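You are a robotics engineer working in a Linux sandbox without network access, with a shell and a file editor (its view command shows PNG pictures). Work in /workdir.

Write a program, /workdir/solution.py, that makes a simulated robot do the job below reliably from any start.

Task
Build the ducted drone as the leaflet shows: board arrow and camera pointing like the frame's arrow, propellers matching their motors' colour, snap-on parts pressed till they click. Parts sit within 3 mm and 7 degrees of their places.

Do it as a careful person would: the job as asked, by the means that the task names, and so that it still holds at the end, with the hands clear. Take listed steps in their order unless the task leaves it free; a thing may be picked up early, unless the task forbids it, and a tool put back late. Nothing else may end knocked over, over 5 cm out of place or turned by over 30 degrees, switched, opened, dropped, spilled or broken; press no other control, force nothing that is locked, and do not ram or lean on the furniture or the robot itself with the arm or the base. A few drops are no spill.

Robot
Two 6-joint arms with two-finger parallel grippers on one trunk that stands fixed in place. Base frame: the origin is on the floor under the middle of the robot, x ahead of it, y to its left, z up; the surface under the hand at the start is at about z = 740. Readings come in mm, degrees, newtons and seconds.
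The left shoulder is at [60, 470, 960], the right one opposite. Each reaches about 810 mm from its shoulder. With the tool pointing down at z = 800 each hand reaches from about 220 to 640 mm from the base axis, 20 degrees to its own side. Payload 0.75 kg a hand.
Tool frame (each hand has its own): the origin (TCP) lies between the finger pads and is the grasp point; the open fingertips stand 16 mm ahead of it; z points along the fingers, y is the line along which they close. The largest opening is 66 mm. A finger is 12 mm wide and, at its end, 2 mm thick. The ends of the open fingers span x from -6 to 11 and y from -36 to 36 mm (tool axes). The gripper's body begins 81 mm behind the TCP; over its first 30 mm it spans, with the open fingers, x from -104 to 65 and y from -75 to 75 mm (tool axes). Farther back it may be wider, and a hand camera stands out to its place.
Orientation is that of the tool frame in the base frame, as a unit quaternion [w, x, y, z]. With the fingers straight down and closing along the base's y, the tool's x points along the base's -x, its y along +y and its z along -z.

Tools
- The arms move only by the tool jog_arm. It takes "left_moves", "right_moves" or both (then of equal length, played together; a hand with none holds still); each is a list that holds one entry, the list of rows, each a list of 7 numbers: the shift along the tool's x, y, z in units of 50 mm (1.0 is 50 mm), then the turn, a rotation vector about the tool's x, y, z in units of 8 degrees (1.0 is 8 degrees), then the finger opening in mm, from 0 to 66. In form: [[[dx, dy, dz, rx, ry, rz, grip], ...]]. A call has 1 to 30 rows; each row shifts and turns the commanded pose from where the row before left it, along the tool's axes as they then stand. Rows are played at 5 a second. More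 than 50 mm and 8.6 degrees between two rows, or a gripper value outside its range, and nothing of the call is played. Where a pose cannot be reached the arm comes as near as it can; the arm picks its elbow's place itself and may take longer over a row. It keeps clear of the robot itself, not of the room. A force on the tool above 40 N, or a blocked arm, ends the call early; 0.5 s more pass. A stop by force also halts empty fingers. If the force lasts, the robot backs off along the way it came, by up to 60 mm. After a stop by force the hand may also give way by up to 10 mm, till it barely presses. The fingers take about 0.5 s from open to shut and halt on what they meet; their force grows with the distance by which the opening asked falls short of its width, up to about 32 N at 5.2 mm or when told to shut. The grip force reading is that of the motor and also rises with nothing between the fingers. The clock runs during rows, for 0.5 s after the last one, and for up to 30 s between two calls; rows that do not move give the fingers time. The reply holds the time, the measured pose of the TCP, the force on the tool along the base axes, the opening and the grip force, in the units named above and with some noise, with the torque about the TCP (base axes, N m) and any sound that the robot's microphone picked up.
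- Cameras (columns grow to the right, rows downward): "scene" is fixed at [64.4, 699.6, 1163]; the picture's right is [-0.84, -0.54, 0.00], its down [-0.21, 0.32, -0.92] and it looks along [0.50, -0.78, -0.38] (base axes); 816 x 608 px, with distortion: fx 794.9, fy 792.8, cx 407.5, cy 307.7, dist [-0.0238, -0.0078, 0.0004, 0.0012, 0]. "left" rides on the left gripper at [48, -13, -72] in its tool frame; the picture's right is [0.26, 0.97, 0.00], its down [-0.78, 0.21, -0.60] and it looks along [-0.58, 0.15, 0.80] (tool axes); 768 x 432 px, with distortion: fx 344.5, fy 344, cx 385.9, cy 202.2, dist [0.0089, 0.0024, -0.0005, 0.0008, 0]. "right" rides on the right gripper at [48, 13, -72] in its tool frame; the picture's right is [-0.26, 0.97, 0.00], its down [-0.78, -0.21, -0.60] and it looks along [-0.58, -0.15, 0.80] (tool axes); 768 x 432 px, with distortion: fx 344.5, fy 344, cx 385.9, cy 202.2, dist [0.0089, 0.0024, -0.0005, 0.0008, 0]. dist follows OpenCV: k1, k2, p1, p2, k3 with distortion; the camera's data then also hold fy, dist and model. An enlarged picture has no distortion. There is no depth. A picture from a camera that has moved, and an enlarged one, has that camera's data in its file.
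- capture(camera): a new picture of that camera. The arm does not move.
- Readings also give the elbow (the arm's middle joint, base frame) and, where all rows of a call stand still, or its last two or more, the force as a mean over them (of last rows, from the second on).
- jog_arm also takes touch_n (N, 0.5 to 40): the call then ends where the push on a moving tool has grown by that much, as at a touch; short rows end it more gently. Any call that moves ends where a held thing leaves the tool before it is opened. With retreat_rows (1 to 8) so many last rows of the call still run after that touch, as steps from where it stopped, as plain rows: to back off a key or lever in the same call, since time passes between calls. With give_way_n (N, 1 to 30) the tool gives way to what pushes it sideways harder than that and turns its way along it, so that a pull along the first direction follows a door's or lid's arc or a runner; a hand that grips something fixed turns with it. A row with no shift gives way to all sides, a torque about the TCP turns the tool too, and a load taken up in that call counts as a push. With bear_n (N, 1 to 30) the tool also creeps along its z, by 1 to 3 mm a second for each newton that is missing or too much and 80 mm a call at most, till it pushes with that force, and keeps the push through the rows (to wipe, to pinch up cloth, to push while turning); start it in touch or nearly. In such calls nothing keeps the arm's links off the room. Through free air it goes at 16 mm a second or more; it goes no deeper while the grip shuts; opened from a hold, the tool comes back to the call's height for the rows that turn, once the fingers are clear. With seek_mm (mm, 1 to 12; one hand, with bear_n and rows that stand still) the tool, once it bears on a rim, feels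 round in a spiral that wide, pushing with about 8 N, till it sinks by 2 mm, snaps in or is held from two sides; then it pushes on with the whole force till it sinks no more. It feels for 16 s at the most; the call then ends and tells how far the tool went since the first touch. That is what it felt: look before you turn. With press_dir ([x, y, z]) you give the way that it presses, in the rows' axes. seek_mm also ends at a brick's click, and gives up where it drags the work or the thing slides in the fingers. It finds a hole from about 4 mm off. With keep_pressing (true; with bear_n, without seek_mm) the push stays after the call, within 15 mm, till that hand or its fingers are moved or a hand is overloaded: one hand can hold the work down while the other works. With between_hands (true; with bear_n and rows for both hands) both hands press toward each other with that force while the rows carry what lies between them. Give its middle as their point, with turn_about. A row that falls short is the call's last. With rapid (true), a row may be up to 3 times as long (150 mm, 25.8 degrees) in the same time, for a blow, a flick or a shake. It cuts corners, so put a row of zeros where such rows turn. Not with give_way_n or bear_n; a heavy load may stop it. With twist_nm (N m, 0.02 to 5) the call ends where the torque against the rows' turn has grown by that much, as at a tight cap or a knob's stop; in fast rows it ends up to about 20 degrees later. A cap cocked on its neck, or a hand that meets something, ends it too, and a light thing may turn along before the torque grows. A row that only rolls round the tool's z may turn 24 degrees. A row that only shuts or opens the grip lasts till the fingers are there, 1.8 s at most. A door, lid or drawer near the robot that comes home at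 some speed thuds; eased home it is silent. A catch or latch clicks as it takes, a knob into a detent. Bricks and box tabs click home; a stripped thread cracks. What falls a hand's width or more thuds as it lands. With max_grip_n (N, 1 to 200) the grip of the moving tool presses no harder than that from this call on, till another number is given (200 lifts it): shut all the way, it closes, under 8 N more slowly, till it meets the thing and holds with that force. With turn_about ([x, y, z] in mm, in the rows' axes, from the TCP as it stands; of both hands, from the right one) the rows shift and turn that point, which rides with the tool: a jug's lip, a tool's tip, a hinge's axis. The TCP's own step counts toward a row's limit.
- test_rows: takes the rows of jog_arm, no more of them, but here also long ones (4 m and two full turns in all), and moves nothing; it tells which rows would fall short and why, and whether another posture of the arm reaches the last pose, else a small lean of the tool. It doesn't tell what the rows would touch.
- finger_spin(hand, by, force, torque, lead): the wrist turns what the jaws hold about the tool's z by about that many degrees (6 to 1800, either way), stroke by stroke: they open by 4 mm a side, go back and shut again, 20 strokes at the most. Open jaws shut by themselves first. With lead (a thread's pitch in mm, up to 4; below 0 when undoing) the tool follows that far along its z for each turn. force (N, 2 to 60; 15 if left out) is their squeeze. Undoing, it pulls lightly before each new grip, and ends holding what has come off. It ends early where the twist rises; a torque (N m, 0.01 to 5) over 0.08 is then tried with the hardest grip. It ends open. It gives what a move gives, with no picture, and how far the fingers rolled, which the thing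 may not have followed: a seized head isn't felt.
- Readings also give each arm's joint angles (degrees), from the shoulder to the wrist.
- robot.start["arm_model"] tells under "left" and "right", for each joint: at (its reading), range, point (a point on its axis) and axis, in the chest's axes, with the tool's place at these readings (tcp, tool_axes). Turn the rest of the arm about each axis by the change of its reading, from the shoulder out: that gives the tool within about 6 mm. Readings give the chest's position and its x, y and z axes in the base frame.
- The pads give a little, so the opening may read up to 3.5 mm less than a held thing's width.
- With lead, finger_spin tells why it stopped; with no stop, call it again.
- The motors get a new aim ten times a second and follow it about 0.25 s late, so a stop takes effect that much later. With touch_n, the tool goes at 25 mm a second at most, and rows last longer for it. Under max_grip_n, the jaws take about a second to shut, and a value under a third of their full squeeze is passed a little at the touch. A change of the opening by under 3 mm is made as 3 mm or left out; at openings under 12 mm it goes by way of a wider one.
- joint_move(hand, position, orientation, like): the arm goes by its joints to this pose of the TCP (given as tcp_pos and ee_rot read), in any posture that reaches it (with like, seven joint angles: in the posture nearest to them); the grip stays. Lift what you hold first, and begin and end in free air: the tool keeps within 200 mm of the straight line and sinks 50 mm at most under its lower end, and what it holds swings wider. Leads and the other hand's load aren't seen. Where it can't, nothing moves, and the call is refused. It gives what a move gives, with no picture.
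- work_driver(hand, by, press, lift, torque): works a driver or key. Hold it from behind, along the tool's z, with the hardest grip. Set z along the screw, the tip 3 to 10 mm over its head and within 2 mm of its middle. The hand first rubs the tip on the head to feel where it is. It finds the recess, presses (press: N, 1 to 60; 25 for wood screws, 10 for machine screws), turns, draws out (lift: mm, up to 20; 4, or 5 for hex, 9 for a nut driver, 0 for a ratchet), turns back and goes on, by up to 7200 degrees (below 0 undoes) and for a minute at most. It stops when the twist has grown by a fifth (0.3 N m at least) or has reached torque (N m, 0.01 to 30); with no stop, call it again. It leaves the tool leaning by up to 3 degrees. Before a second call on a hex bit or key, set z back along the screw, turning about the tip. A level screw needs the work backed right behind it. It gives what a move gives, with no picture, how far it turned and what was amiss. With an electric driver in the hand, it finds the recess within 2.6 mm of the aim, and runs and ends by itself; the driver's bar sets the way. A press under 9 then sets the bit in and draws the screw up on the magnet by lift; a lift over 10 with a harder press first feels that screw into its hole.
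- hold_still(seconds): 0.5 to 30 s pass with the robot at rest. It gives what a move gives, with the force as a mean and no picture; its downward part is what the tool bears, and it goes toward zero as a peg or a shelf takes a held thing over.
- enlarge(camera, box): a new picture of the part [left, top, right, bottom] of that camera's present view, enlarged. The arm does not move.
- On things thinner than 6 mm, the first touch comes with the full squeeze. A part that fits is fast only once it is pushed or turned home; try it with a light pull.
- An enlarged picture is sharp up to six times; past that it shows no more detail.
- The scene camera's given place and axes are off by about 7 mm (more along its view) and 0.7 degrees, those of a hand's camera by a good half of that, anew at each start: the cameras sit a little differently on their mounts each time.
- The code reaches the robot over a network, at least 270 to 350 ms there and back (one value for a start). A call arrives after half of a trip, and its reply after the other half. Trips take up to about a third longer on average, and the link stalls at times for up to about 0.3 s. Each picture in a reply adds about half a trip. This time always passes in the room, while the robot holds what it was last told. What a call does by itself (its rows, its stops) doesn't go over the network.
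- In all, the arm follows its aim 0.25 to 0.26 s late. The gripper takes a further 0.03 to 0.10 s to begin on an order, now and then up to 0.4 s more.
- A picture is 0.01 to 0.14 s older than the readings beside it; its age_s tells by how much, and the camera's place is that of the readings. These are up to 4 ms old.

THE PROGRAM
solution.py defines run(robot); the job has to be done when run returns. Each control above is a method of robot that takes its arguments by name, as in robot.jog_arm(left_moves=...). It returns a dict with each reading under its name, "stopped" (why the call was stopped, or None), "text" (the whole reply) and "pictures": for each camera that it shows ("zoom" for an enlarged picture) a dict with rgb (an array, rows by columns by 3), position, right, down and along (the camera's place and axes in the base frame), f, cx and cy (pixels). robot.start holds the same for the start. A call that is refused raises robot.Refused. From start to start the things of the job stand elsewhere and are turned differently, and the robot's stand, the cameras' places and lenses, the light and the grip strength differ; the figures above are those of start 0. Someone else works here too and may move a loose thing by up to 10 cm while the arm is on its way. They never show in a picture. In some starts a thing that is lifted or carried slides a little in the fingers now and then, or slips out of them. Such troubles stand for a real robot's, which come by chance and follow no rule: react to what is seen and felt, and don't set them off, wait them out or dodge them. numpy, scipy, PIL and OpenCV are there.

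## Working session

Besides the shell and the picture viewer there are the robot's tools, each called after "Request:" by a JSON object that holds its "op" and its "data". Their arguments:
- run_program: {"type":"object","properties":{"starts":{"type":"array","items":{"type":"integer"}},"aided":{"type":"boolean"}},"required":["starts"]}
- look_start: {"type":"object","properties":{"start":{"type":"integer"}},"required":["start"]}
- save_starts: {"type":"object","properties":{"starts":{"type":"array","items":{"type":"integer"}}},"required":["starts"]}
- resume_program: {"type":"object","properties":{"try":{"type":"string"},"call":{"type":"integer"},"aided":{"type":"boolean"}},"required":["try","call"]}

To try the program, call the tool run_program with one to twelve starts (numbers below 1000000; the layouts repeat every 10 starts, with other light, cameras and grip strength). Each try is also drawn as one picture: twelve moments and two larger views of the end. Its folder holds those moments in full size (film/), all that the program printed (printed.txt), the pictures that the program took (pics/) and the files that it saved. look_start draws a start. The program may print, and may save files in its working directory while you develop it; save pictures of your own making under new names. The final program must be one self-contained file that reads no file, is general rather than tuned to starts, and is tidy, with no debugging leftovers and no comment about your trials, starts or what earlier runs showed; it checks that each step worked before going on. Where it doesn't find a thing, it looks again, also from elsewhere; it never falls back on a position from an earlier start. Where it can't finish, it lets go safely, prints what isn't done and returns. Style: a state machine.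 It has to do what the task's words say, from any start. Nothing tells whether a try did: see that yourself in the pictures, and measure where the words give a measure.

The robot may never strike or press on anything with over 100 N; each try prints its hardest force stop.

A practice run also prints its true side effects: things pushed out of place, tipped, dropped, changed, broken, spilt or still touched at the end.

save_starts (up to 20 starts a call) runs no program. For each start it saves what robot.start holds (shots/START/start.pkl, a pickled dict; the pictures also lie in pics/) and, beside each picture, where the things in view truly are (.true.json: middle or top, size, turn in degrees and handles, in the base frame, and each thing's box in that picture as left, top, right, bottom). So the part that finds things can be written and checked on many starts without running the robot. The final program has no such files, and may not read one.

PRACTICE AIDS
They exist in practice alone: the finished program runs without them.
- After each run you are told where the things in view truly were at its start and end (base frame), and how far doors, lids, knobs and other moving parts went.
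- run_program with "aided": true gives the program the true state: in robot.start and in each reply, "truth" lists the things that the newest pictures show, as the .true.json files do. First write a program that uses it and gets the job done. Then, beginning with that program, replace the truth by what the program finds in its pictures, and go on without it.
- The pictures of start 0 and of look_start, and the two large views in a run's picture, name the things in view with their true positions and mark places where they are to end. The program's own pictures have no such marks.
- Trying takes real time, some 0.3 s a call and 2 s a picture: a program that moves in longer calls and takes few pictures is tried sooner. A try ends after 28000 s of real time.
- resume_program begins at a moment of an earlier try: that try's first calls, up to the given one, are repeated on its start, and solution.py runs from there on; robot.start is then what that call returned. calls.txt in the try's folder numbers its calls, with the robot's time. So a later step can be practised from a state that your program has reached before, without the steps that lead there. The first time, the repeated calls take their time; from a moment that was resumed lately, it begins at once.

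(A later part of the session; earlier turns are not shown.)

Request:
{"op": "run_program", "data": {"starts": [200,201,202,203,204,205,206,207,208,209,214,218], "aided": false}}

```text
start 200: the program ran to its end; ended at 1965 s after 1300 calls; force stops 0; side effects: none; picture: runs/037_start200/film.png
truly, at the start (base frame, mm): ducted drone frame middle [528.0, -92.0, 756.0], turned -90.0 degrees; flight board middle [426.0, -342.0, 746.0], turned -57.0 degrees; propeller duct middle [377.0, 72.0, 753.0], turned -97.0 degrees; propeller duct middle [385.0, -189.0, 753.0], turned -73.0 degrees; propeller duct middle [618.0, -285.0, 753.0], turned -90.0 degrees; propeller duct middle [545.0, 60.0, 753.0], turned -61.0 degrees; push-on propeller middle [428.0, 254.0, 748.0], turned -90.0 degrees; push-on propeller middle [579.0, 239.0, 748.0], turned -93.0 degrees; push-on propeller middle [636.0, 209.0, 748.0], turned -112.0 degrees; push-on propeller middle [521.0, 200.0, 748.0], turned -127.0 degrees; camera canopy middle [683.0, -406.0, 754.0], turned -90.0 degrees; clip-in battery middle [515.0, -414.0, 749.0], turned -4.0 degrees; video antenna middle [708.0, 199.0, 762.0], turned -86.0 degrees; thumb nut middle [450.0, 337.0, 746.0], turned -90.0 degrees; thumb nut middle [508.0, 337.0, 746.0], turned -90.0 degrees; spacer middle [450.0, 387.0, 752.0], turned -90.0 degrees
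truly, at the end (base frame, mm): ducted drone frame middle [415.0, -174.0, 756.0], turned -51.0 degrees; propeller duct middle [493.0, -186.0, 760.0], turned -141.0 degrees; propeller duct middle [409.0, -253.0, 760.0], turned -51.0 degrees; propeller duct middle [336.0, -163.0, 760.0], turned -51.0 degrees; propeller duct middle [420.0, -95.0, 760.0], turned -141.0 degrees; push-on propeller middle [336.0, -163.0, 772.0], turned 128.0 degrees; push-on propeller middle [420.0, -95.0, 772.0], turned 129.0 degrees; push-on propeller middle [493.0, -186.0, 772.0], turned 129.0 degrees; push-on propeller middle [409.0, -253.0, 772.0], turned 129.0 degrees; camera canopy middle [414.0, -175.0, 762.0], turned -51.0 degrees; clip-in battery middle [415.0, -174.0, 780.0], turned -51.0 degrees; video antenna middle [453.0, -144.0, 770.0], turned 175.0 degrees; spacer middle [450.0, 387.0, 752.0], turned -90.0 degrees; thumb nut middle [450.0, 337.0, 746.0], turned -90.0 degrees; top plate middle [480.0, 475.0, 748.0], turned -95.0 degrees; spacer middle [508.0, 387.0, 752.0], turned -90.0 degrees
Setback: the arm was stopped: stopped in row 14 (right hand): the held thing left the tool; the commanded pose is now the measured one
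The drone is built.

start 201: the program ran to its end; ended at 2149 s after 1379 calls; force stops 0; side effects: none; picture: runs/037_start201/film.png
truly, at the start (base frame, mm): ducted drone frame middle [569.0, -67.0, 756.0], turned -87.0 degrees; flight board middle [467.0, -438.0, 746.0], turned -65.0 degrees; propeller duct middle [441.0, 78.0, 753.0], turned -105.0 degrees; propeller duct middle [453.0, -256.0, 753.0], turned -80.0 degrees; propeller duct middle [599.0, -266.0, 753.0], turned -89.0 degrees; propeller duct middle [566.0, 97.0, 753.0], turned -68.0 degrees; push-on propeller middle [455.0, 263.0, 748.0], turned -86.0 degrees; push-on propeller middle [580.0, 255.0, 748.0], turned -115.0 degrees; push-on propeller middle [660.0, 179.0, 748.0], turned -108.0 degrees; push-on propeller middle [421.0, 207.0, 748.0], turned -87.0 degrees; camera canopy middle [583.0, -395.0, 754.0], turned -110.0 degrees; clip-in battery middle [502.0, -362.0, 749.0], turned 16.0 degrees; video antenna middle [722.0, 244.0, 762.0], turned -120.0 degrees; thumb nut middle [450.0, 337.0, 746.0], turned -90.0 degrees; thumb nut middle [508.0, 337.0, 746.0], turned -90.0 degrees; spacer middle [450.0, 387.0, 752.0], turned -90.0 degrees
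truly, at the end (base frame, mm): ducted drone frame middle [438.0, -156.0, 756.0], turned -50.0 degrees; propeller duct middle [517.0, -166.0, 760.0], turned -140.0 degrees; propeller duct middle [434.0, -235.0, 760.0], turned -51.0 degrees; propeller duct middle [360.0, -145.0, 760.0], turned -51.0 degrees; propeller duct middle [443.0, -77.0, 760.0], turned -141.0 degrees; push-on propeller middle [360.0, -145.0, 772.0], turned 130.0 degrees; push-on propeller middle [443.0, -77.0, 772.0], turned 130.0 degrees; push-on propeller middle [517.0, -166.0, 772.0], turned 129.0 degrees; push-on propeller middle [434.0, -235.0, 772.0], turned 130.0 degrees; camera canopy middle [438.0, -156.0, 762.0], turned -50.0 degrees; clip-in battery middle [438.0, -156.0, 780.0], turned 130.0 degrees; video antenna middle [476.0, -125.0, 770.0], turned 126.0 degrees; spacer middle [450.0, 387.0, 752.0], turned -90.0 degrees; thumb nut middle [450.0, 337.0, 746.0], turned -90.0 degrees; top plate middle [480.0, 475.0, 748.0], turned -95.0 degrees; spacer middle [508.0, 387.0, 752.0], turned -90.0 degrees
Setback: the fingers did not get down round the green propeller
The drone is built.

start 202: the program ran to its end; ended at 1841 s after 1224 calls; force stops 0; side effects: none; picture: runs/037_start202/film.png
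truly, at the start (base frame, mm): ducted drone frame middle [555.0, -118.0, 756.0], turned -95.0 degrees; flight board middle [468.0, -388.0, 746.0], turned -72.0 degrees; propeller duct middle [367.0, 0.0, 753.0], turned -73.0 degrees; propeller duct middle [372.0, -217.0, 753.0], turned -120.0 degrees; propeller duct middle [634.0, -310.0, 753.0], turned -91.0 degrees; propeller duct middle [654.0, 93.0, 753.0], turned -80.0 degrees; push-on propeller middle [460.0, 124.0, 748.0], turned -79.0 degrees; push-on propeller middle [676.0, 214.0, 748.0], turned -81.0 degrees; push-on propeller middle [601.0, 208.0, 748.0], turned -79.0 degrees; push-on propeller middle [462.0, 218.0, 748.0], turned -67.0 degrees; camera canopy middle [631.0, -398.0, 754.0], turned -104.0 degrees; clip-in battery middle [530.0, -399.0, 749.0], turned -4.0 degrees; video antenna middle [570.0, 135.0, 762.0], turned -122.0 degrees; thumb nut middle [450.0, 337.0, 746.0], turned -90.0 degrees; thumb nut middle [508.0, 337.0, 746.0], turned -90.0 degrees; spacer middle [450.0, 387.0, 752.0], turned -90.0 degrees
truly, at the end (base frame, mm): ducted drone frame middle [422.0, -176.0, 756.0], turned -50.0 degrees; propeller duct middle [418.0, -255.0, 760.0], turned -49.0 degrees; propeller duct middle [343.0, -167.0, 760.0], turned -139.0 degrees; propeller duct middle [501.0, -185.0, 760.0], turned -140.0 degrees; propeller duct middle [425.0, -97.0, 760.0], turned -140.0 degrees; push-on propeller middle [343.0, -167.0, 772.0], turned 130.0 degrees; push-on propeller middle [425.0, -97.0, 772.0], turned 131.0 degrees; push-on propeller middle [501.0, -185.0, 772.0], turned 130.0 degrees; push-on propeller middle [418.0, -255.0, 772.0], turned 131.0 degrees; camera canopy middle [421.0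, -176.0, 762.0], turned -50.0 degrees; clip-in battery middle [422.0, -176.0, 780.0], turned -50.0 degrees; video antenna middle [459.0, -144.0, 770.0], turned -153.0 degrees; spacer middle [450.0, 387.0, 752.0], turned -90.0 degrees; thumb nut middle [450.0, 337.0, 746.0], turned -90.0 degrees; top plate middle [480.0, 475.0, 748.0], turned -95.0 degrees; spacer middle [508.0, 387.0, 752.0], turned -90.0 degrees
The drone is built.

start 203: the program ran to its end; ended at 1851 s after 1259 calls; force stops 0; side effects: none; picture: runs/037_start203/film.png
truly, at the start (base frame, mm): ducted drone frame middle [566.0, -56.0, 756.0], turned -108.0 degrees; flight board middle [449.0, -356.0, 746.0], turned -84.0 degrees; propeller duct middle [393.0, 67.0, 753.0], turned -92.0 degrees; propeller duct middle [394.0, -173.0, 753.0], turned -57.0 degrees; propeller duct middle [592.0, -249.0, 753.0], turned -116.0 degrees; propeller duct middle [630.0, 99.0, 753.0], turned -86.0 degrees; push-on propeller middle [452.0, 166.0, 748.0], turned -107.0 degrees; push-on propeller middle [579.0, 246.0, 748.0], turned -106.0 degrees; push-on propeller middle [644.0, 218.0, 748.0], turned -102.0 degrees; push-on propeller middle [530.0, 141.0, 748.0], turned -76.0 degrees; camera canopy middle [614.0, -356.0, 754.0], turned -102.0 degrees; clip-in battery middle [527.0, -423.0, 749.0], turned -10.0 degrees; video antenna middle [712.0, 208.0, 762.0], turned -76.0 degrees; thumb nut middle [450.0, 337.0, 746.0], turned -90.0 degrees; spacer middle [450.0, 387.0, 752.0], turned -90.0 degrees; thumb nut middle [508.0, 337.0, 746.0], turned -90.0 degrees
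truly, at the end (base frame, mm): ducted drone frame middle [408.0, -184.0, 756.0], turned -50.0 degrees; propeller duct middle [487.0, -194.0, 760.0], turned -140.0 degrees; propeller duct middle [404.0, -263.0, 760.0], turned -50.0 degrees; propeller duct middle [330.0, -175.0, 760.0], turned -140.0 degrees; propeller duct middle [412.0, -105.0, 760.0], turned -140.0 degrees; push-on propeller middle [330.0, -175.0, 772.0], turned 130.0 degrees; push-on propeller middle [404.0, -263.0, 772.0], turned 131.0 degrees; push-on propeller middle [487.0, -194.0, 772.0], turned 130.0 degrees; push-on propeller middle [412.0, -105.0, 772.0], turned 131.0 degrees; camera canopy middle [408.0, -185.0, 762.0], turned -50.0 degrees; clip-in battery middle [408.0, -184.0, 780.0], turned -50.0 degrees; video antenna middle [446.0, -153.0, 770.0], turned -170.0 degrees; spacer middle [450.0, 387.0, 752.0], turned -90.0 degrees; thumb nut middle [450.0, 337.0, 746.0], turned -90.0 degrees; spacer middle [508.0, 387.0, 752.0], turned -90.0 degrees; top plate middle [480.0, 475.0, 748.0], turned -95.0 degrees
The drone is built.

start 204: the program ran to its end; ended at 1944 s after 1283 calls; force stops 0; side effects: none; picture: runs/037_start204/film.png
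truly, at the start (base frame, mm): ducted drone frame middle [531.0, -91.0, 756.0], turned -72.0 degrees; flight board middle [461.0, -423.0, 746.0], turned -55.0 degrees; propeller duct middle [477.0, 100.0, 753.0], turned -82.0 degrees; propeller duct middle [462.0, -289.0, 753.0], turned -76.0 degrees; propeller duct middle [652.0, -268.0, 753.0], turned -99.0 degrees; propeller duct middle [649.0, 67.0, 753.0], turned -80.0 degrees; push-on propeller middle [353.0, 142.0, 748.0], turned -113.0 degrees; push-on propeller middle [456.0, 228.0, 748.0], turned -74.0 degrees; push-on propeller middle [649.0, 202.0, 748.0], turned -79.0 degrees; push-on propeller middle [553.0, 250.0, 748.0], turned -71.0 degrees; camera canopy middle [632.0, -401.0, 754.0], turned -84.0 degrees; clip-in battery middle [520.0, -418.0, 749.0], turned 7.0 degrees; video antenna middle [553.0, 145.0, 762.0], turned -69.0 degrees; thumb nut middle [450.0, 337.0, 746.0], turned -90.0 degrees; thumb nut middle [508.0, 337.0, 746.0], turned -90.0 degrees; spacer middle [450.0, 387.0, 752.0], turned -90.0 degrees
truly, at the end (base frame, mm): ducted drone frame middle [413.0, -178.0, 756.0], turned -50.0 degrees; propeller duct middle [335.0, -169.0, 760.0], turned -140.0 degrees; propeller duct middle [410.0, -258.0, 760.0], turned -50.0 degrees; propeller duct middle [492.0, -188.0, 760.0], turned -51.0 degrees; propeller duct middle [417.0, -99.0, 760.0], turned -140.0 degrees; push-on propeller middle [335.0, -169.0, 772.0], turned 130.0 degrees; push-on propeller middle [410.0, -258.0, 772.0], turned 130.0 degrees; push-on propeller middle [492.0, -188.0, 772.0], turned 129.0 degrees; push-on propeller middle [417.0, -99.0, 772.0], turned 130.0 degrees; camera canopy middle [413.0, -179.0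, 762.0], turned -50.0 degrees; clip-in battery middle [413.0, -178.0, 780.0], turned 130.0 degrees; video antenna middle [451.0, -147.0, 770.0], turned -110.0 degrees; spacer middle [450.0, 387.0, 752.0], turned -90.0 degrees; thumb nut middle [450.0, 337.0, 746.0], turned -90.0 degrees; top plate middle [480.0, 475.0, 748.0], turned -95.0 degrees; spacer middle [508.0, 387.0, 752.0], turned -90.0 degrees
The drone is built.

start 205: the program ran to its end; ended at 2063 s after 1392 calls; force stops 0; side effects: none; picture: runs/037_start205/film.png
truly, at the start (base frame, mm): ducted drone frame middle [561.0, -122.0, 756.0], turned -91.0 degrees; flight board middle [324.0, -356.0, 746.0], turned -79.0 degrees; propeller duct middle [398.0, 54.0, 753.0], turned -67.0 degrees; propeller duct middle [402.0, -255.0, 753.0], turned -68.0 degrees; propeller duct middle [578.0, -258.0, 753.0], turned -92.0 degrees; propeller duct middle [520.0, 81.0, 753.0], turned -76.0 degrees; push-on propeller middle [322.0, 196.0, 748.0], turned -50.0 degrees; push-on propeller middle [607.0, 242.0, 748.0], turned -98.0 degrees; push-on propeller middle [612.0, 90.0, 748.0], turned -101.0 degrees; push-on propeller middle [479.0, 225.0, 748.0], turned -109.0 degrees; camera canopy middle [610.0, -416.0, 754.0], turned -89.0 degrees; clip-in battery middle [547.0, -366.0, 749.0], turned 6.0 degrees; video antenna middle [662.0, 257.0, 762.0], turned -63.0 degrees; thumb nut middle [450.0, 337.0, 746.0], turned -90.0 degrees; thumb nut middle [508.0, 337.0, 746.0], turned -90.0 degrees; spacer middle [450.0, 387.0, 752.0], turned -90.0 degrees
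truly, at the end (base frame, mm): ducted drone frame middle [417.0, -169.0, 756.0], turned -48.0 degrees; propeller duct middle [496.0, -176.0, 760.0], turned -138.0 degrees; propeller duct middle [339.0, -161.0, 760.0], turned -48.0 degrees; propeller duct middle [416.0, -248.0, 760.0], turned -48.0 degrees; propeller duct middle [419.0, -90.0, 760.0], turned -138.0 degrees; push-on propeller middle [339.0, -161.0, 772.0], turned 132.0 degrees; push-on propeller middle [419.0, -90.0, 772.0], turned 132.0 degrees; push-on propeller middle [496.0, -176.0, 772.0], turned 132.0 degrees; push-on propeller middle [416.0, -248.0, 772.0], turned 132.0 degrees; camera canopy middle [417.0, -169.0, 762.0], turned -48.0 degrees; clip-in battery middle [417.0, -169.0, 780.0], turned -48.0 degrees; video antenna middle [454.0, -136.0, 770.0], turned -113.0 degrees; spacer middle [450.0, 387.0, 752.0], turned -90.0 degrees; thumb nut middle [450.0, 337.0, 746.0], turned -90.0 degrees; top plate middle [480.0, 475.0, 748.0], turned -95.0 degrees; spacer middle [508.0, 387.0, 752.0], turned -90.0 degrees
Setback: the fingers did not get down round the duct
Setback: the arm was stopped: stopped in row 5 (right hand): the held thing left the tool; the commanded pose is now the measured one
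The drone is built.

start 206: the program ran to its end; ended at 2816 s after 1545 calls; force stops 0; side effects: none; picture: runs/037_start206/film.png
truly, at the start (base frame, mm): ducted drone frame middle [524.0, -111.0, 756.0], turned -86.0 degrees; flight board middle [324.0, -291.0, 746.0], turned -79.0 degrees; propeller duct middle [439.0, 102.0, 753.0], turned -65.0 degrees; propeller duct middle [490.0, -264.0, 753.0], turned -66.0 degrees; propeller duct middle [676.0, -264.0, 753.0], turned -98.0 degrees; propeller duct middle [573.0, 108.0, 753.0], turned -103.0 degrees; push-on propeller middle [358.0, 222.0, 748.0], turned -91.0 degrees; push-on propeller middle [571.0, 213.0, 748.0], turned -90.0 degrees; push-on propeller middle [620.0, 216.0, 748.0], turned -89.0 degrees; push-on propeller middle [468.0, 240.0, 748.0], turned -101.0 degrees; camera canopy middle [607.0, -360.0, 754.0], turned -82.0 degrees; clip-in battery middle [504.0, -418.0, 749.0], turned -13.0 degrees; video antenna middle [678.0, 191.0, 762.0], turned -68.0 degrees; thumb nut middle [450.0, 337.0, 746.0], turned -90.0 degrees; spacer middle [450.0, 387.0, 752.0], turned -90.0 degrees; thumb nut middle [508.0, 337.0, 746.0], turned -90.0 degrees
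truly, at the end (base frame, mm): ducted drone frame middle [430.0, -199.0, 756.0], turned -62.0 degrees; propeller duct middle [356.0, -173.0, 760.0], turned -153.0 degrees; propeller duct middle [409.0, -276.0, 760.0], turned -62.0 degrees; propeller duct middle [452.0, -123.0, 760.0], turned -63.0 degrees; propeller duct middle [505.0, -226.0, 760.0], turned -153.0 degrees; push-on propeller middle [356.0, -173.0, 772.0], turned 118.0 degrees; push-on propeller middle [452.0, -123.0, 772.0], turned 118.0 degrees; push-on propeller middle [505.0, -226.0, 772.0], turned 117.0 degrees; push-on propeller middle [409.0, -276.0, 772.0], turned 118.0 degrees; camera canopy middle [430.0, -200.0, 762.0], turned -62.0 degrees; clip-in battery middle [430.0, -199.0, 780.0], turned -63.0 degrees; video antenna middle [538.0, -330.0, 762.0], turned 153.0 degrees; spacer middle [450.0, 387.0, 752.0], turned -90.0 degrees; thumb nut middle [450.0, 337.0, 746.0], turned -90.0 degrees; top plate middle [480.0, 475.0, 748.0], turned -95.0 degrees; spacer middle [508.0, 387.0, 752.0], turned -90.0 degrees
Setback: the fingers did not get down round the canopy
Setback: the fingers did not get down round the canopy
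Setback: the fingers did not get down round the green propeller
Setback: the frame is not where it was
Not done: antenna

start 207: the program ran to its end; ended at 1996 s after 1346 calls; force stops 0; side effects: none; picture: runs/037_start207/film.png
truly, at the start (base frame, mm): ducted drone frame middle [587.0, -107.0, 756.0], turned -75.0 degrees; flight board middle [496.0, -429.0, 746.0], turned -104.0 degrees; propeller duct middle [500.0, 65.0, 753.0], turned -112.0 degrees; propeller duct middle [418.0, -257.0, 753.0], turned -114.0 degrees; propeller duct middle [624.0, -265.0, 753.0], turned -96.0 degrees; propeller duct middle [637.0, 60.0, 753.0], turned -92.0 degrees; push-on propeller middle [423.0, 239.0, 748.0], turned -111.0 degrees; push-on propeller middle [553.0, 258.0, 748.0], turned -78.0 degrees; push-on propeller middle [623.0, 240.0, 748.0], turned -67.0 degrees; push-on propeller middle [501.0, 195.0, 748.0], turned -111.0 degrees; camera canopy middle [645.0, -353.0, 754.0], turned -84.0 degrees; clip-in battery middle [553.0, -395.0, 749.0], turned 25.0 degrees; video antenna middle [656.0, 176.0, 762.0], turned -118.0 degrees; thumb nut middle [450.0, 337.0, 746.0], turned -90.0 degrees; spacer middle [450.0, 387.0, 752.0], turned -90.0 degrees; thumb nut middle [508.0, 337.0, 746.0], turned -90.0 degrees
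truly, at the end (base frame, mm): ducted drone frame middle [414.0, -174.0, 756.0], turned -51.0 degrees; propeller duct middle [336.0, -163.0, 760.0], turned -141.0 degrees; propeller duct middle [409.0, -253.0, 760.0], turned -140.0 degrees; propeller duct middle [493.0, -184.0, 760.0], turned -51.0 degrees; propeller duct middle [419.0, -94.0, 760.0], turned -140.0 degrees; push-on propeller middle [336.0, -163.0, 772.0], turned 129.0 degrees; push-on propeller middle [419.0, -94.0, 772.0], turned 130.0 degrees; push-on propeller middle [493.0, -184.0, 772.0], turned 129.0 degrees; push-on propeller middle [409.0, -253.0, 772.0], turned 130.0 degrees; camera canopy middle [414.0, -174.0, 762.0], turned -51.0 degrees; clip-in battery middle [414.0, -174.0, 780.0], turned 129.0 degrees; video antenna middle [452.0, -142.0, 770.0], turned -171.0 degrees; spacer middle [450.0, 387.0, 752.0], turned -90.0 degrees; thumb nut middle [450.0, 337.0, 746.0], turned -90.0 degrees; top plate middle [480.0, 475.0, 748.0], turned -95.0 degrees; spacer middle [508.0, 387.0, 752.0], turned -90.0 degrees
The drone is built.

start 208: the program ran to its end; ended at 2009 s after 1325 calls; force stops 0; side effects: none; picture: runs/037_start208/film.png
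truly, at the start (base frame, mm): ducted drone frame middle [539.0, -114.0, 756.0], turned -54.0 degrees; flight board middle [550.0, -440.0, 746.0], turned -94.0 degrees; propeller duct middle [501.0, 55.0, 753.0], turned -80.0 degrees; propeller duct middle [469.0, -291.0, 753.0], turned -85.0 degrees; propeller duct middle [629.0, -292.0, 753.0], turned -104.0 degrees; propeller duct middle [637.0, 71.0, 753.0], turned -101.0 degrees; push-on propeller middle [395.0, 112.0, 748.0], turned -84.0 degrees; push-on propeller middle [443.0, 215.0, 748.0], turned -103.0 degrees; push-on propeller middle [672.0, 192.0, 748.0], turned -103.0 degrees; push-on propeller middle [527.0, 164.0, 748.0], turned -99.0 degrees; camera canopy middle [685.0, -413.0, 754.0], turned -99.0 degrees; clip-in battery middle [546.0, -369.0, 749.0], turned 1.0 degrees; video antenna middle [601.0, 145.0, 762.0], turned -78.0 degrees; motor arm middle [450.0, 875.0, 760.0], turned 90.0 degrees; bottom plate middle [549.0, 665.0, 765.0], turned -90.0 degrees; motor arm middle [518.0, 893.0, 760.0], turned -90.0 degrees
truly, at the end (base frame, mm): ducted drone frame middle [421.0, -168.0, 756.0], turned -50.0 degrees; propeller duct middle [500.0, -178.0, 760.0], turned -51.0 degrees; propeller duct middle [417.0, -247.0, 760.0], turned -50.0 degrees; propeller duct middle [343.0, -157.0, 760.0], turned 129.0 degrees; propeller duct middle [426.0, -89.0, 760.0], turned 130.0 degrees; push-on propeller middle [343.0, -157.0, 772.0], turned 129.0 degrees; push-on propeller middle [417.0, -247.0, 772.0], turned 130.0 degrees; push-on propeller middle [500.0, -178.0, 772.0], turned 129.0 degrees; push-on propeller middle [426.0, -89.0, 772.0], turned 130.0 degrees; camera canopy middle [421.0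, -168.0, 762.0], turned -50.0 degrees; clip-in battery middle [421.0, -168.0, 780.0], turned -50.0 degrees; video antenna middle [459.0, -136.0, 770.0], turned -141.0 degrees; spacer middle [450.0, 387.0, 752.0], turned -90.0 degrees; thumb nut middle [450.0, 337.0, 746.0], turned -90.0 degrees; top plate middle [480.0, 475.0, 748.0], turned -95.0 degrees; spacer middle [508.0, 387.0, 752.0], turned -90.0 degrees
The drone is built.

start 209: the program ran to its end; ended at 2043 s after 1361 calls; force stops 0; side effects: none; picture: runs/037_start209/film.png
truly, at the start (base frame, mm): ducted drone frame middle [568.0, -104.0, 756.0], turned -106.0 degrees; flight board middle [365.0, -378.0, 746.0], turned -47.0 degrees; propeller duct middle [471.0, 88.0, 753.0], turned -68.0 degrees; propeller duct middle [407.0, -259.0, 753.0], turned -86.0 degrees; propeller duct middle [528.0, -268.0, 753.0], turned -51.0 degrees; propeller duct middle [602.0, 115.0, 753.0], turned -91.0 degrees; push-on propeller middle [368.0, 140.0, 748.0], turned -123.0 degrees; push-on propeller middle [549.0, 214.0, 748.0], turned -94.0 degrees; push-on propeller middle [605.0, 228.0, 748.0], turned -94.0 degrees; push-on propeller middle [466.0, 208.0, 748.0], turned -112.0 degrees; camera canopy middle [720.0, -379.0, 754.0], turned -77.0 degrees; clip-in battery middle [543.0, -429.0, 749.0], turned 13.0 degrees; video antenna middle [663.0, 228.0, 762.0], turned -118.0 degrees; thumb nut middle [450.0, 337.0, 746.0], turned -90.0 degrees; thumb nut middle [508.0, 337.0, 746.0], turned -90.0 degrees; spacer middle [450.0, 387.0, 752.0], turned -90.0 degrees
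truly, at the end (base frame, mm): ducted drone frame middle [409.0, -167.0, 756.0], turned -50.0 degrees; propeller duct middle [488.0, -177.0, 760.0], turned -140.0 degrees; propeller duct middle [330.0, -157.0, 760.0], turned -50.0 degrees; propeller duct middle [405.0, -246.0, 760.0], turned -50.0 degrees; propeller duct middle [413.0, -88.0, 760.0], turned -50.0 degrees; push-on propeller middle [330.0, -157.0, 772.0], turned 130.0 degrees; push-on propeller middle [413.0, -88.0, 772.0], turned 131.0 degrees; push-on propeller middle [488.0, -177.0, 772.0], turned 130.0 degrees; push-on propeller middle [405.0, -246.0, 772.0], turned 130.0 degrees; camera canopy middle [408.0, -167.0, 762.0], turned -50.0 degrees; clip-in battery middle [409.0, -167.0, 780.0], turned 130.0 degrees; video antenna middle [447.0, -135.0, 770.0], turned -153.0 degrees; spacer middle [450.0, 387.0, 752.0], turned -90.0 degrees; thumb nut middle [450.0, 337.0, 746.0], turned -90.0 degrees; top plate middle [480.0, 475.0, 748.0], turned -95.0 degrees; thumb nut middle [508.0, 337.0, 746.0], turned -90.0 degrees
The drone is built.

start 214: the program ran to its end; ended at 1915 s after 1282 calls; force stops 0; side effects: none; picture: runs/037_start214/film.png
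truly, at the start (base frame, mm): ducted drone frame middle [531.0, -91.0, 756.0], turned -72.0 degrees; flight board middle [461.0, -423.0, 746.0], turned -55.0 degrees; propeller duct middle [477.0, 100.0, 753.0], turned -82.0 degrees; propeller duct middle [462.0, -289.0, 753.0], turned -76.0 degrees; propeller duct middle [652.0, -268.0, 753.0], turned -99.0 degrees; propeller duct middle [649.0, 67.0, 753.0], turned -80.0 degrees; push-on propeller middle [353.0, 142.0, 748.0], turned -113.0 degrees; push-on propeller middle [456.0, 228.0, 748.0], turned -74.0 degrees; push-on propeller middle [649.0, 202.0, 748.0], turned -79.0 degrees; push-on propeller middle [553.0, 250.0, 748.0], turned -71.0 degrees; camera canopy middle [632.0, -401.0, 754.0], turned -84.0 degrees; clip-in battery middle [520.0, -418.0, 749.0], turned 7.0 degrees; video antenna middle [553.0, 145.0, 762.0], turned -69.0 degrees; thumb nut middle [450.0, 337.0, 746.0], turned -90.0 degrees; thumb nut middle [508.0, 337.0, 746.0], turned -90.0 degrees; spacer middle [450.0, 387.0, 752.0], turned -90.0 degrees
truly, at the end (base frame, mm): ducted drone frame middle [409.0, -180.0, 756.0], turned -50.0 degrees; propeller duct middle [330.0, -170.0, 760.0], turned -141.0 degrees; propeller duct middle [405.0, -259.0, 760.0], turned -51.0 degrees; propeller duct middle [488.0, -190.0, 760.0], turned -51.0 degrees; propeller duct middle [414.0, -101.0, 760.0], turned -141.0 degrees; push-on propeller middle [330.0, -170.0, 772.0], turned 129.0 degrees; push-on propeller middle [405.0, -259.0, 772.0], turned 129.0 degrees; push-on propeller middle [488.0, -190.0, 772.0], turned 129.0 degrees; push-on propeller middle [414.0, -101.0, 772.0], turned 130.0 degrees; camera canopy middle [409.0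, -181.0, 762.0], turned -51.0 degrees; clip-in battery middle [409.0, -180.0, 780.0], turned 129.0 degrees; video antenna middle [447.0, -149.0, 770.0], turned -156.0 degrees; spacer middle [450.0, 387.0, 752.0], turned -90.0 degrees; thumb nut middle [450.0, 337.0, 746.0], turned -90.0 degrees; top plate middle [480.0, 475.0, 748.0], turned -95.0 degrees; thumb nut middle [508.0, 337.0, 746.0], turned -90.0 degrees
The drone is built.

start 218: the program ran to its end; ended at 2115 s after 1338 calls; force stops 0; side effects: none; picture: runs/037_start218/film.png
truly, at the start (base frame, mm): ducted drone frame middle [539.0, -114.0, 756.0], turned -54.0 degrees; flight board middle [550.0, -440.0, 746.0], turned -94.0 degrees; propeller duct middle [501.0, 55.0, 753.0], turned -80.0 degrees; propeller duct middle [469.0, -291.0, 753.0], turned -85.0 degrees; propeller duct middle [629.0, -292.0, 753.0], turned -104.0 degrees; propeller duct middle [637.0, 71.0, 753.0], turned -101.0 degrees; push-on propeller middle [395.0, 112.0, 748.0], turned -84.0 degrees; push-on propeller middle [443.0, 215.0, 748.0], turned -103.0 degrees; push-on propeller middle [672.0, 192.0, 748.0], turned -103.0 degrees; push-on propeller middle [527.0, 164.0, 748.0], turned -99.0 degrees; camera canopy middle [685.0, -413.0, 754.0], turned -99.0 degrees; clip-in battery middle [546.0, -369.0, 749.0], turned 1.0 degrees; video antenna middle [601.0, 145.0, 762.0], turned -78.0 degrees; thumb nut middle [450.0, 337.0, 746.0], turned -90.0 degrees; thumb nut middle [508.0, 337.0, 746.0], turned -90.0 degrees; thumb nut middle [566.0, 337.0, 746.0], turned -90.0 degrees
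truly, at the end (base frame, mm): ducted drone frame middle [417.0, -172.0, 756.0], turned -49.0 degrees; propeller duct middle [496.0, -180.0, 760.0], turned -49.0 degrees; propeller duct middle [414.0, -251.0, 760.0], turned -49.0 degrees; propeller duct middle [338.0, -163.0, 760.0], turned 41.0 degrees; propeller duct middle [420.0, -92.0, 760.0], turned 131.0 degrees; push-on propeller middle [338.0, -163.0, 772.0], turned 131.0 degrees; push-on propeller middle [414.0, -251.0, 772.0], turned 131.0 degrees; push-on propeller middle [496.0, -180.0, 772.0], turned 131.0 degrees; push-on propeller middle [420.0, -92.0, 772.0], turned 131.0 degrees; camera canopy middle [416.0, -172.0, 762.0], turned -49.0 degrees; clip-in battery middle [417.0, -172.0, 780.0], turned -49.0 degrees; video antenna middle [454.0, -140.0, 770.0], turned -77.0 degrees; thumb nut middle [450.0, 337.0, 746.0], turned -90.0 degrees; top plate middle [480.0, 475.0, 748.0], turned -95.0 degrees; thumb nut middle [508.0, 337.0, 746.0], turned -90.0 degrees; spacer middle [566.0, 387.0, 752.0], turned -90.0 degrees
Setback: the arm was stopped: stopped in row 1 (right hand): the held thing left the tool; the commanded pose is now the measured one
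The drone is built.
```

```bash
cd /workdir && ls runs/037_start206 && ls runs/037_start206/pics | wc -l && ls runs/037_start206/pics | tail -30 && wc -l runs/037_start206/calls.txt && tail -n 8 runs/037_start206/calls.txt | cut -c1-300; cat dev/sheet.py; cat dev/verify.py; (time python3 dev/verify.py 037) 2>&1 | tail
```

```text
calls.txt
film
film.png
pics
printed.txt
solution.py
578
838_zoom.json
838_zoom.png
864_zoom.json
864_zoom.png
883_zoom.json
883_zoom.png
886_zoom.json
886_zoom.png
893_zoom.json
893_zoom.png
913_zoom.json
913_zoom.png
914_zoom.json
914_zoom.png
923_zoom.json
923_zoom.png
924_zoom.json
924_zoom.png
954_zoom.json
954_zoom.png
955_zoom.json
955_zoom.png
960_zoom.json
960_zoom.png
965_zoom.json
965_zoom.png
985_zoom.json
985_zoom.png
999_zoom.json
999_zoom.png
1545 runs/037_start206/calls.txt
1538 2795.4 s jog_arm
1539 2796.7 s jog_arm
1540 2797.9 s jog_arm
1541 2799.9 s jog_arm
1542 2801.9 s jog_arm
1543 2803.8 s jog_arm
1544 2804.2 s enlarge
1545 2816.3 s jog_arm
# sheet.py out run first last cols width [step]: the pictures of a try between two calls, numbered
import sys,glob,os,cv2,numpy as np
out,run,a,b,cols,w=sys.argv[1],sys.argv[2],*map(int,sys.argv[3:7]);st=int(sys.argv[7]) if len(sys.argv)>7 else 1
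fs=sorted(glob.glob(f'runs/{run}/pics/*_zoom.png'),key=lambda f:int(os.path.basename(f).split('_')[0]))
fs=[f for f in fs if a<=int(os.path.basename(f).split('_')[0])<=b][::st]
h=w*9//16;W=np.zeros((h*((len(fs)+cols-1)//cols),w*cols,3),np.uint8)
for k,f in enumerate(fs):
    i=cv2.resize(cv2.imread(f),(w,h),interpolation=cv2.INTER_AREA)
    cv2.putText(i,os.path.basename(f).split('_')[0],(3,16),0,0.55,(0,0,255),2)
    W[k//cols*h:k//cols*h+h,k%cols*w:k%cols*w+w]=i
cv2.imwrite(out,W);print(len(fs))
# verify.py run-prefix: the seated board and the first look of the inspection, for every try of a run
import sys,glob,os,cv2,numpy as np
pre=sys.argv[1]
num=lambda f:int(os.path.basename(f).split('_')[0])
def tile(f,r):
    i=cv2.resize(cv2.imread(f),(640,360),interpolation=cv2.INTER_AREA)
    cv2.putText(i,r.split('start')[1]+':'+str(num(f)),(3,18),0,0.6,(0,0,255),2);return i
B=[];O=[]
for r in sorted(glob.glob(f'runs/{pre}_start*')):
    fs=sorted(glob.glob(f'{r}/pics/*_zoom.png'),key=num)
    def blue(f):
        h=cv2.cvtColor(cv2.imread(f),cv2.COLOR_BGR2HSV)
        return ((h[...,0]>103)&(h[...,0]<120)&(h[...,1]>170)&(h[...,2]>45)).mean()
    k=max(i for i,f in enumerate(fs[:120]) if blue(f)>0.03)
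    B.append(tile(fs[k-1],r))
    j=len(fs)-1
    while len(fs)-j<12 or num(fs[j])-num(fs[j-1])==1:j-=1
    O.append(tile(fs[j],r))
for T,n in((B,'b'),(O,'o')):
    while len(T)%3:T.append(T[0]*0)
    cv2.imwrite(f'/tmp/v{n}.png',np.vstack([np.hstack(T[i:i+3]) for i in range(0,len(T),3)]))
Traceback (most recent call last):
  File "/workdir/dev/verify.py", line 14, in <module>
    k=max(i for i,f in enumerate(fs[:120]) if blue(f)>0.03)
ValueError: max() iterable argument is empty

real	0m9.431s
user	0m8.995s
sys	0m0.658s
```

View /workdir/runs/037_start206/film.png

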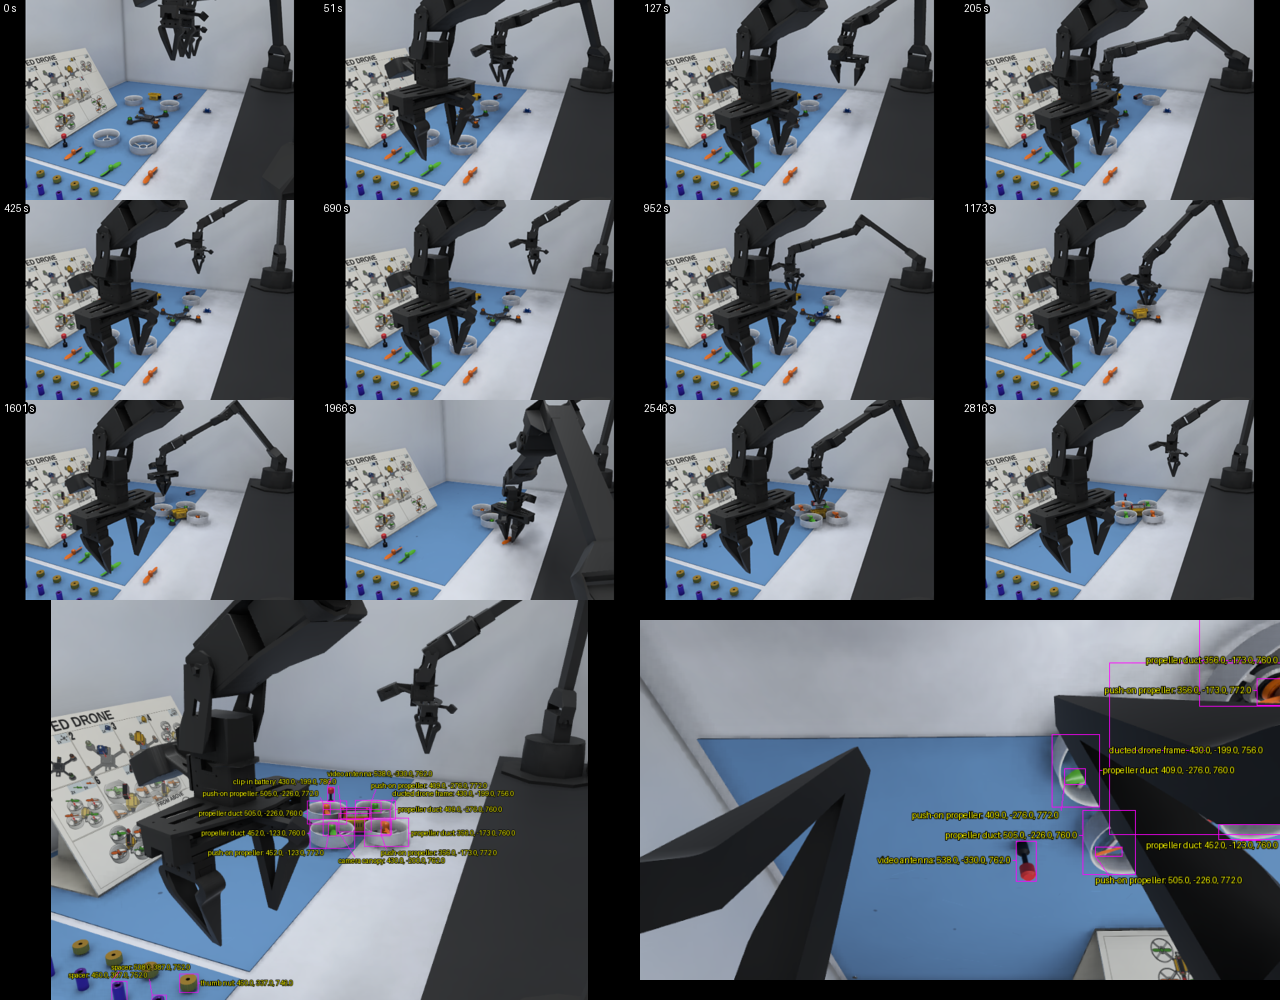

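```bash
cd /workdir && python3 dev/sheet.py /tmp/a.png 037_start206 1380 1545 6 320 && sed -n 1400,1545p runs/037_start206/calls.txt | awk '{printf "%s:%s:%s  ", $1,$2,substr($4,1,3)}'
```

```text
19
1400:2543.6:jog  1401:2544.9:jog  1402:2546.2:jog  1403:2547.5:jog  1404:2548.8:jog  1405:2550.0:jog  1406:2551.3:jog  1407:2552.6:jog  1408:2553.9:jog  1409:2554.3:enl  1410:2554.9:enl  1411:2556.9:jog  1412:2558.2:jog  1413:2559.5:jog  1414:2560.8:jog  1415:2562.0:jog  1416:2563.3:jog  1417:2564.6:jog  1418:2565.9:jog  1419:2567.1:jog  1420:2568.4:jog  1421:2569.7:jog  1422:2571.0:jog  1423:2572.2:jog  1424:2573.9:jog  1425:2575.6:jog  1426:2577.5:jog  1427:2579.6:jog  1428:2581.5:jog  1429:2581.8:enl  1430:2582.9:enl  1431:2583.6:enl  1432:2587.2:jog  1433:2591.7:jog  1434:2594.3:jog  1435:2594.7:enl  1436:2597.5:jog  1437:2600.2:jog  1438:2600.6:enl  1439:2603.4:jog  1440:2604.6:jog  1441:2605.9:jog  1442:2607.2:jog  1443:2608.5:jog  1444:2609.8:jog  1445:2610.1:enl  1446:2611.6:jog  1447:2612.9:jog  1448:2614.2:jog  1449:2615.5:jog  1450:2616.7:jog  1451:2618.0:jog  1452:2619.3:jog  1453:2620.6:jog  1454:2621.9:jog  1455:2623.2:jog  1456:2624.5:jog  1457:2625.8:jog  1458:2627.1:jog  1459:2629.1:jog  1460:2630.9:jog  1461:2636.6:jog  1462:2639.3:jog  1463:2639.6:enl  1464:2642.3:jog  1465:2643.6:jog  1466:2644.9:jog  1467:2646.2:jog  1468:2647.5:jog  1469:2648.8:jog  1470:2650.0:jog  1471:2651.3:jog  1472:2652.6:jog  1473:2653.9:jog  1474:2655.2:jog  1475:2656.4:jog  1476:2659.1:jog  1477:2661.4:jog  1478:2663.3:jog  1479:2663.7:enl  1480:2668.3:jog  1481:2672.8:jog  1482:2675.7:jog  1483:2676.1:enl  1484:2679.9:jog  1485:2681.2:jog  1486:2682.4:jog  1487:2683.7:jog  1488:2684.2:enl  1489:2685.7:jog  1490:2687.0:jog  1491:2688.3:jog  1492:2689.6:jog  1493:2690.8:jog  1494:2692.2:jog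  1495:2693.4:jog  1496:2694.7:jog  1497:2696.0:jog  1498:2697.2:jog  1499:2698.5:jog  1500:2699.8:jog  1501:2701.1:jog  1502:2702.4:jog  1503:2703.6:jog  1504:2704.9:jog  1505:2706.2:jog  1506:2707.5:jog  1507:2708.8:jog  1508:2710.0:jog  1509:2711.3:jog  1510:2713.3:jog  1511:2715.6:jog  1512:2719.4:jog  1513:2722.4:jog  1514:2722.7:enl  1515:2723.3:enl  1516:2725.3:enl  1517:2726.1:enl  1518:2727.6:enl  1519:2728.2:enl  1520:2731.6:jog  1521:2732.9:jog  1522:2735.9:jog  1523:2736.3:enl  1524:2741.0:jog  1525:2741.3:enl  1526:2742.2:enl  1527:2776.7:jog  1528:2777.0:enl  1529:2782.6:jog  1530:2785.1:jog  1531:2786.4:jog  1532:2787.7:jog  1533:2788.9:jog  1534:2790.2:jog  1535:2791.5:jog  1536:2792.8:jog  1537:2794.1:jog  1538:2795.4:jog  1539:2796.7:jog  1540:2797.9:jog  1541:2799.9:jog  1542:2801.9:jog  1543:2803.8:jog  1544:2804.2:enl  1545:2816.3:jog  
```

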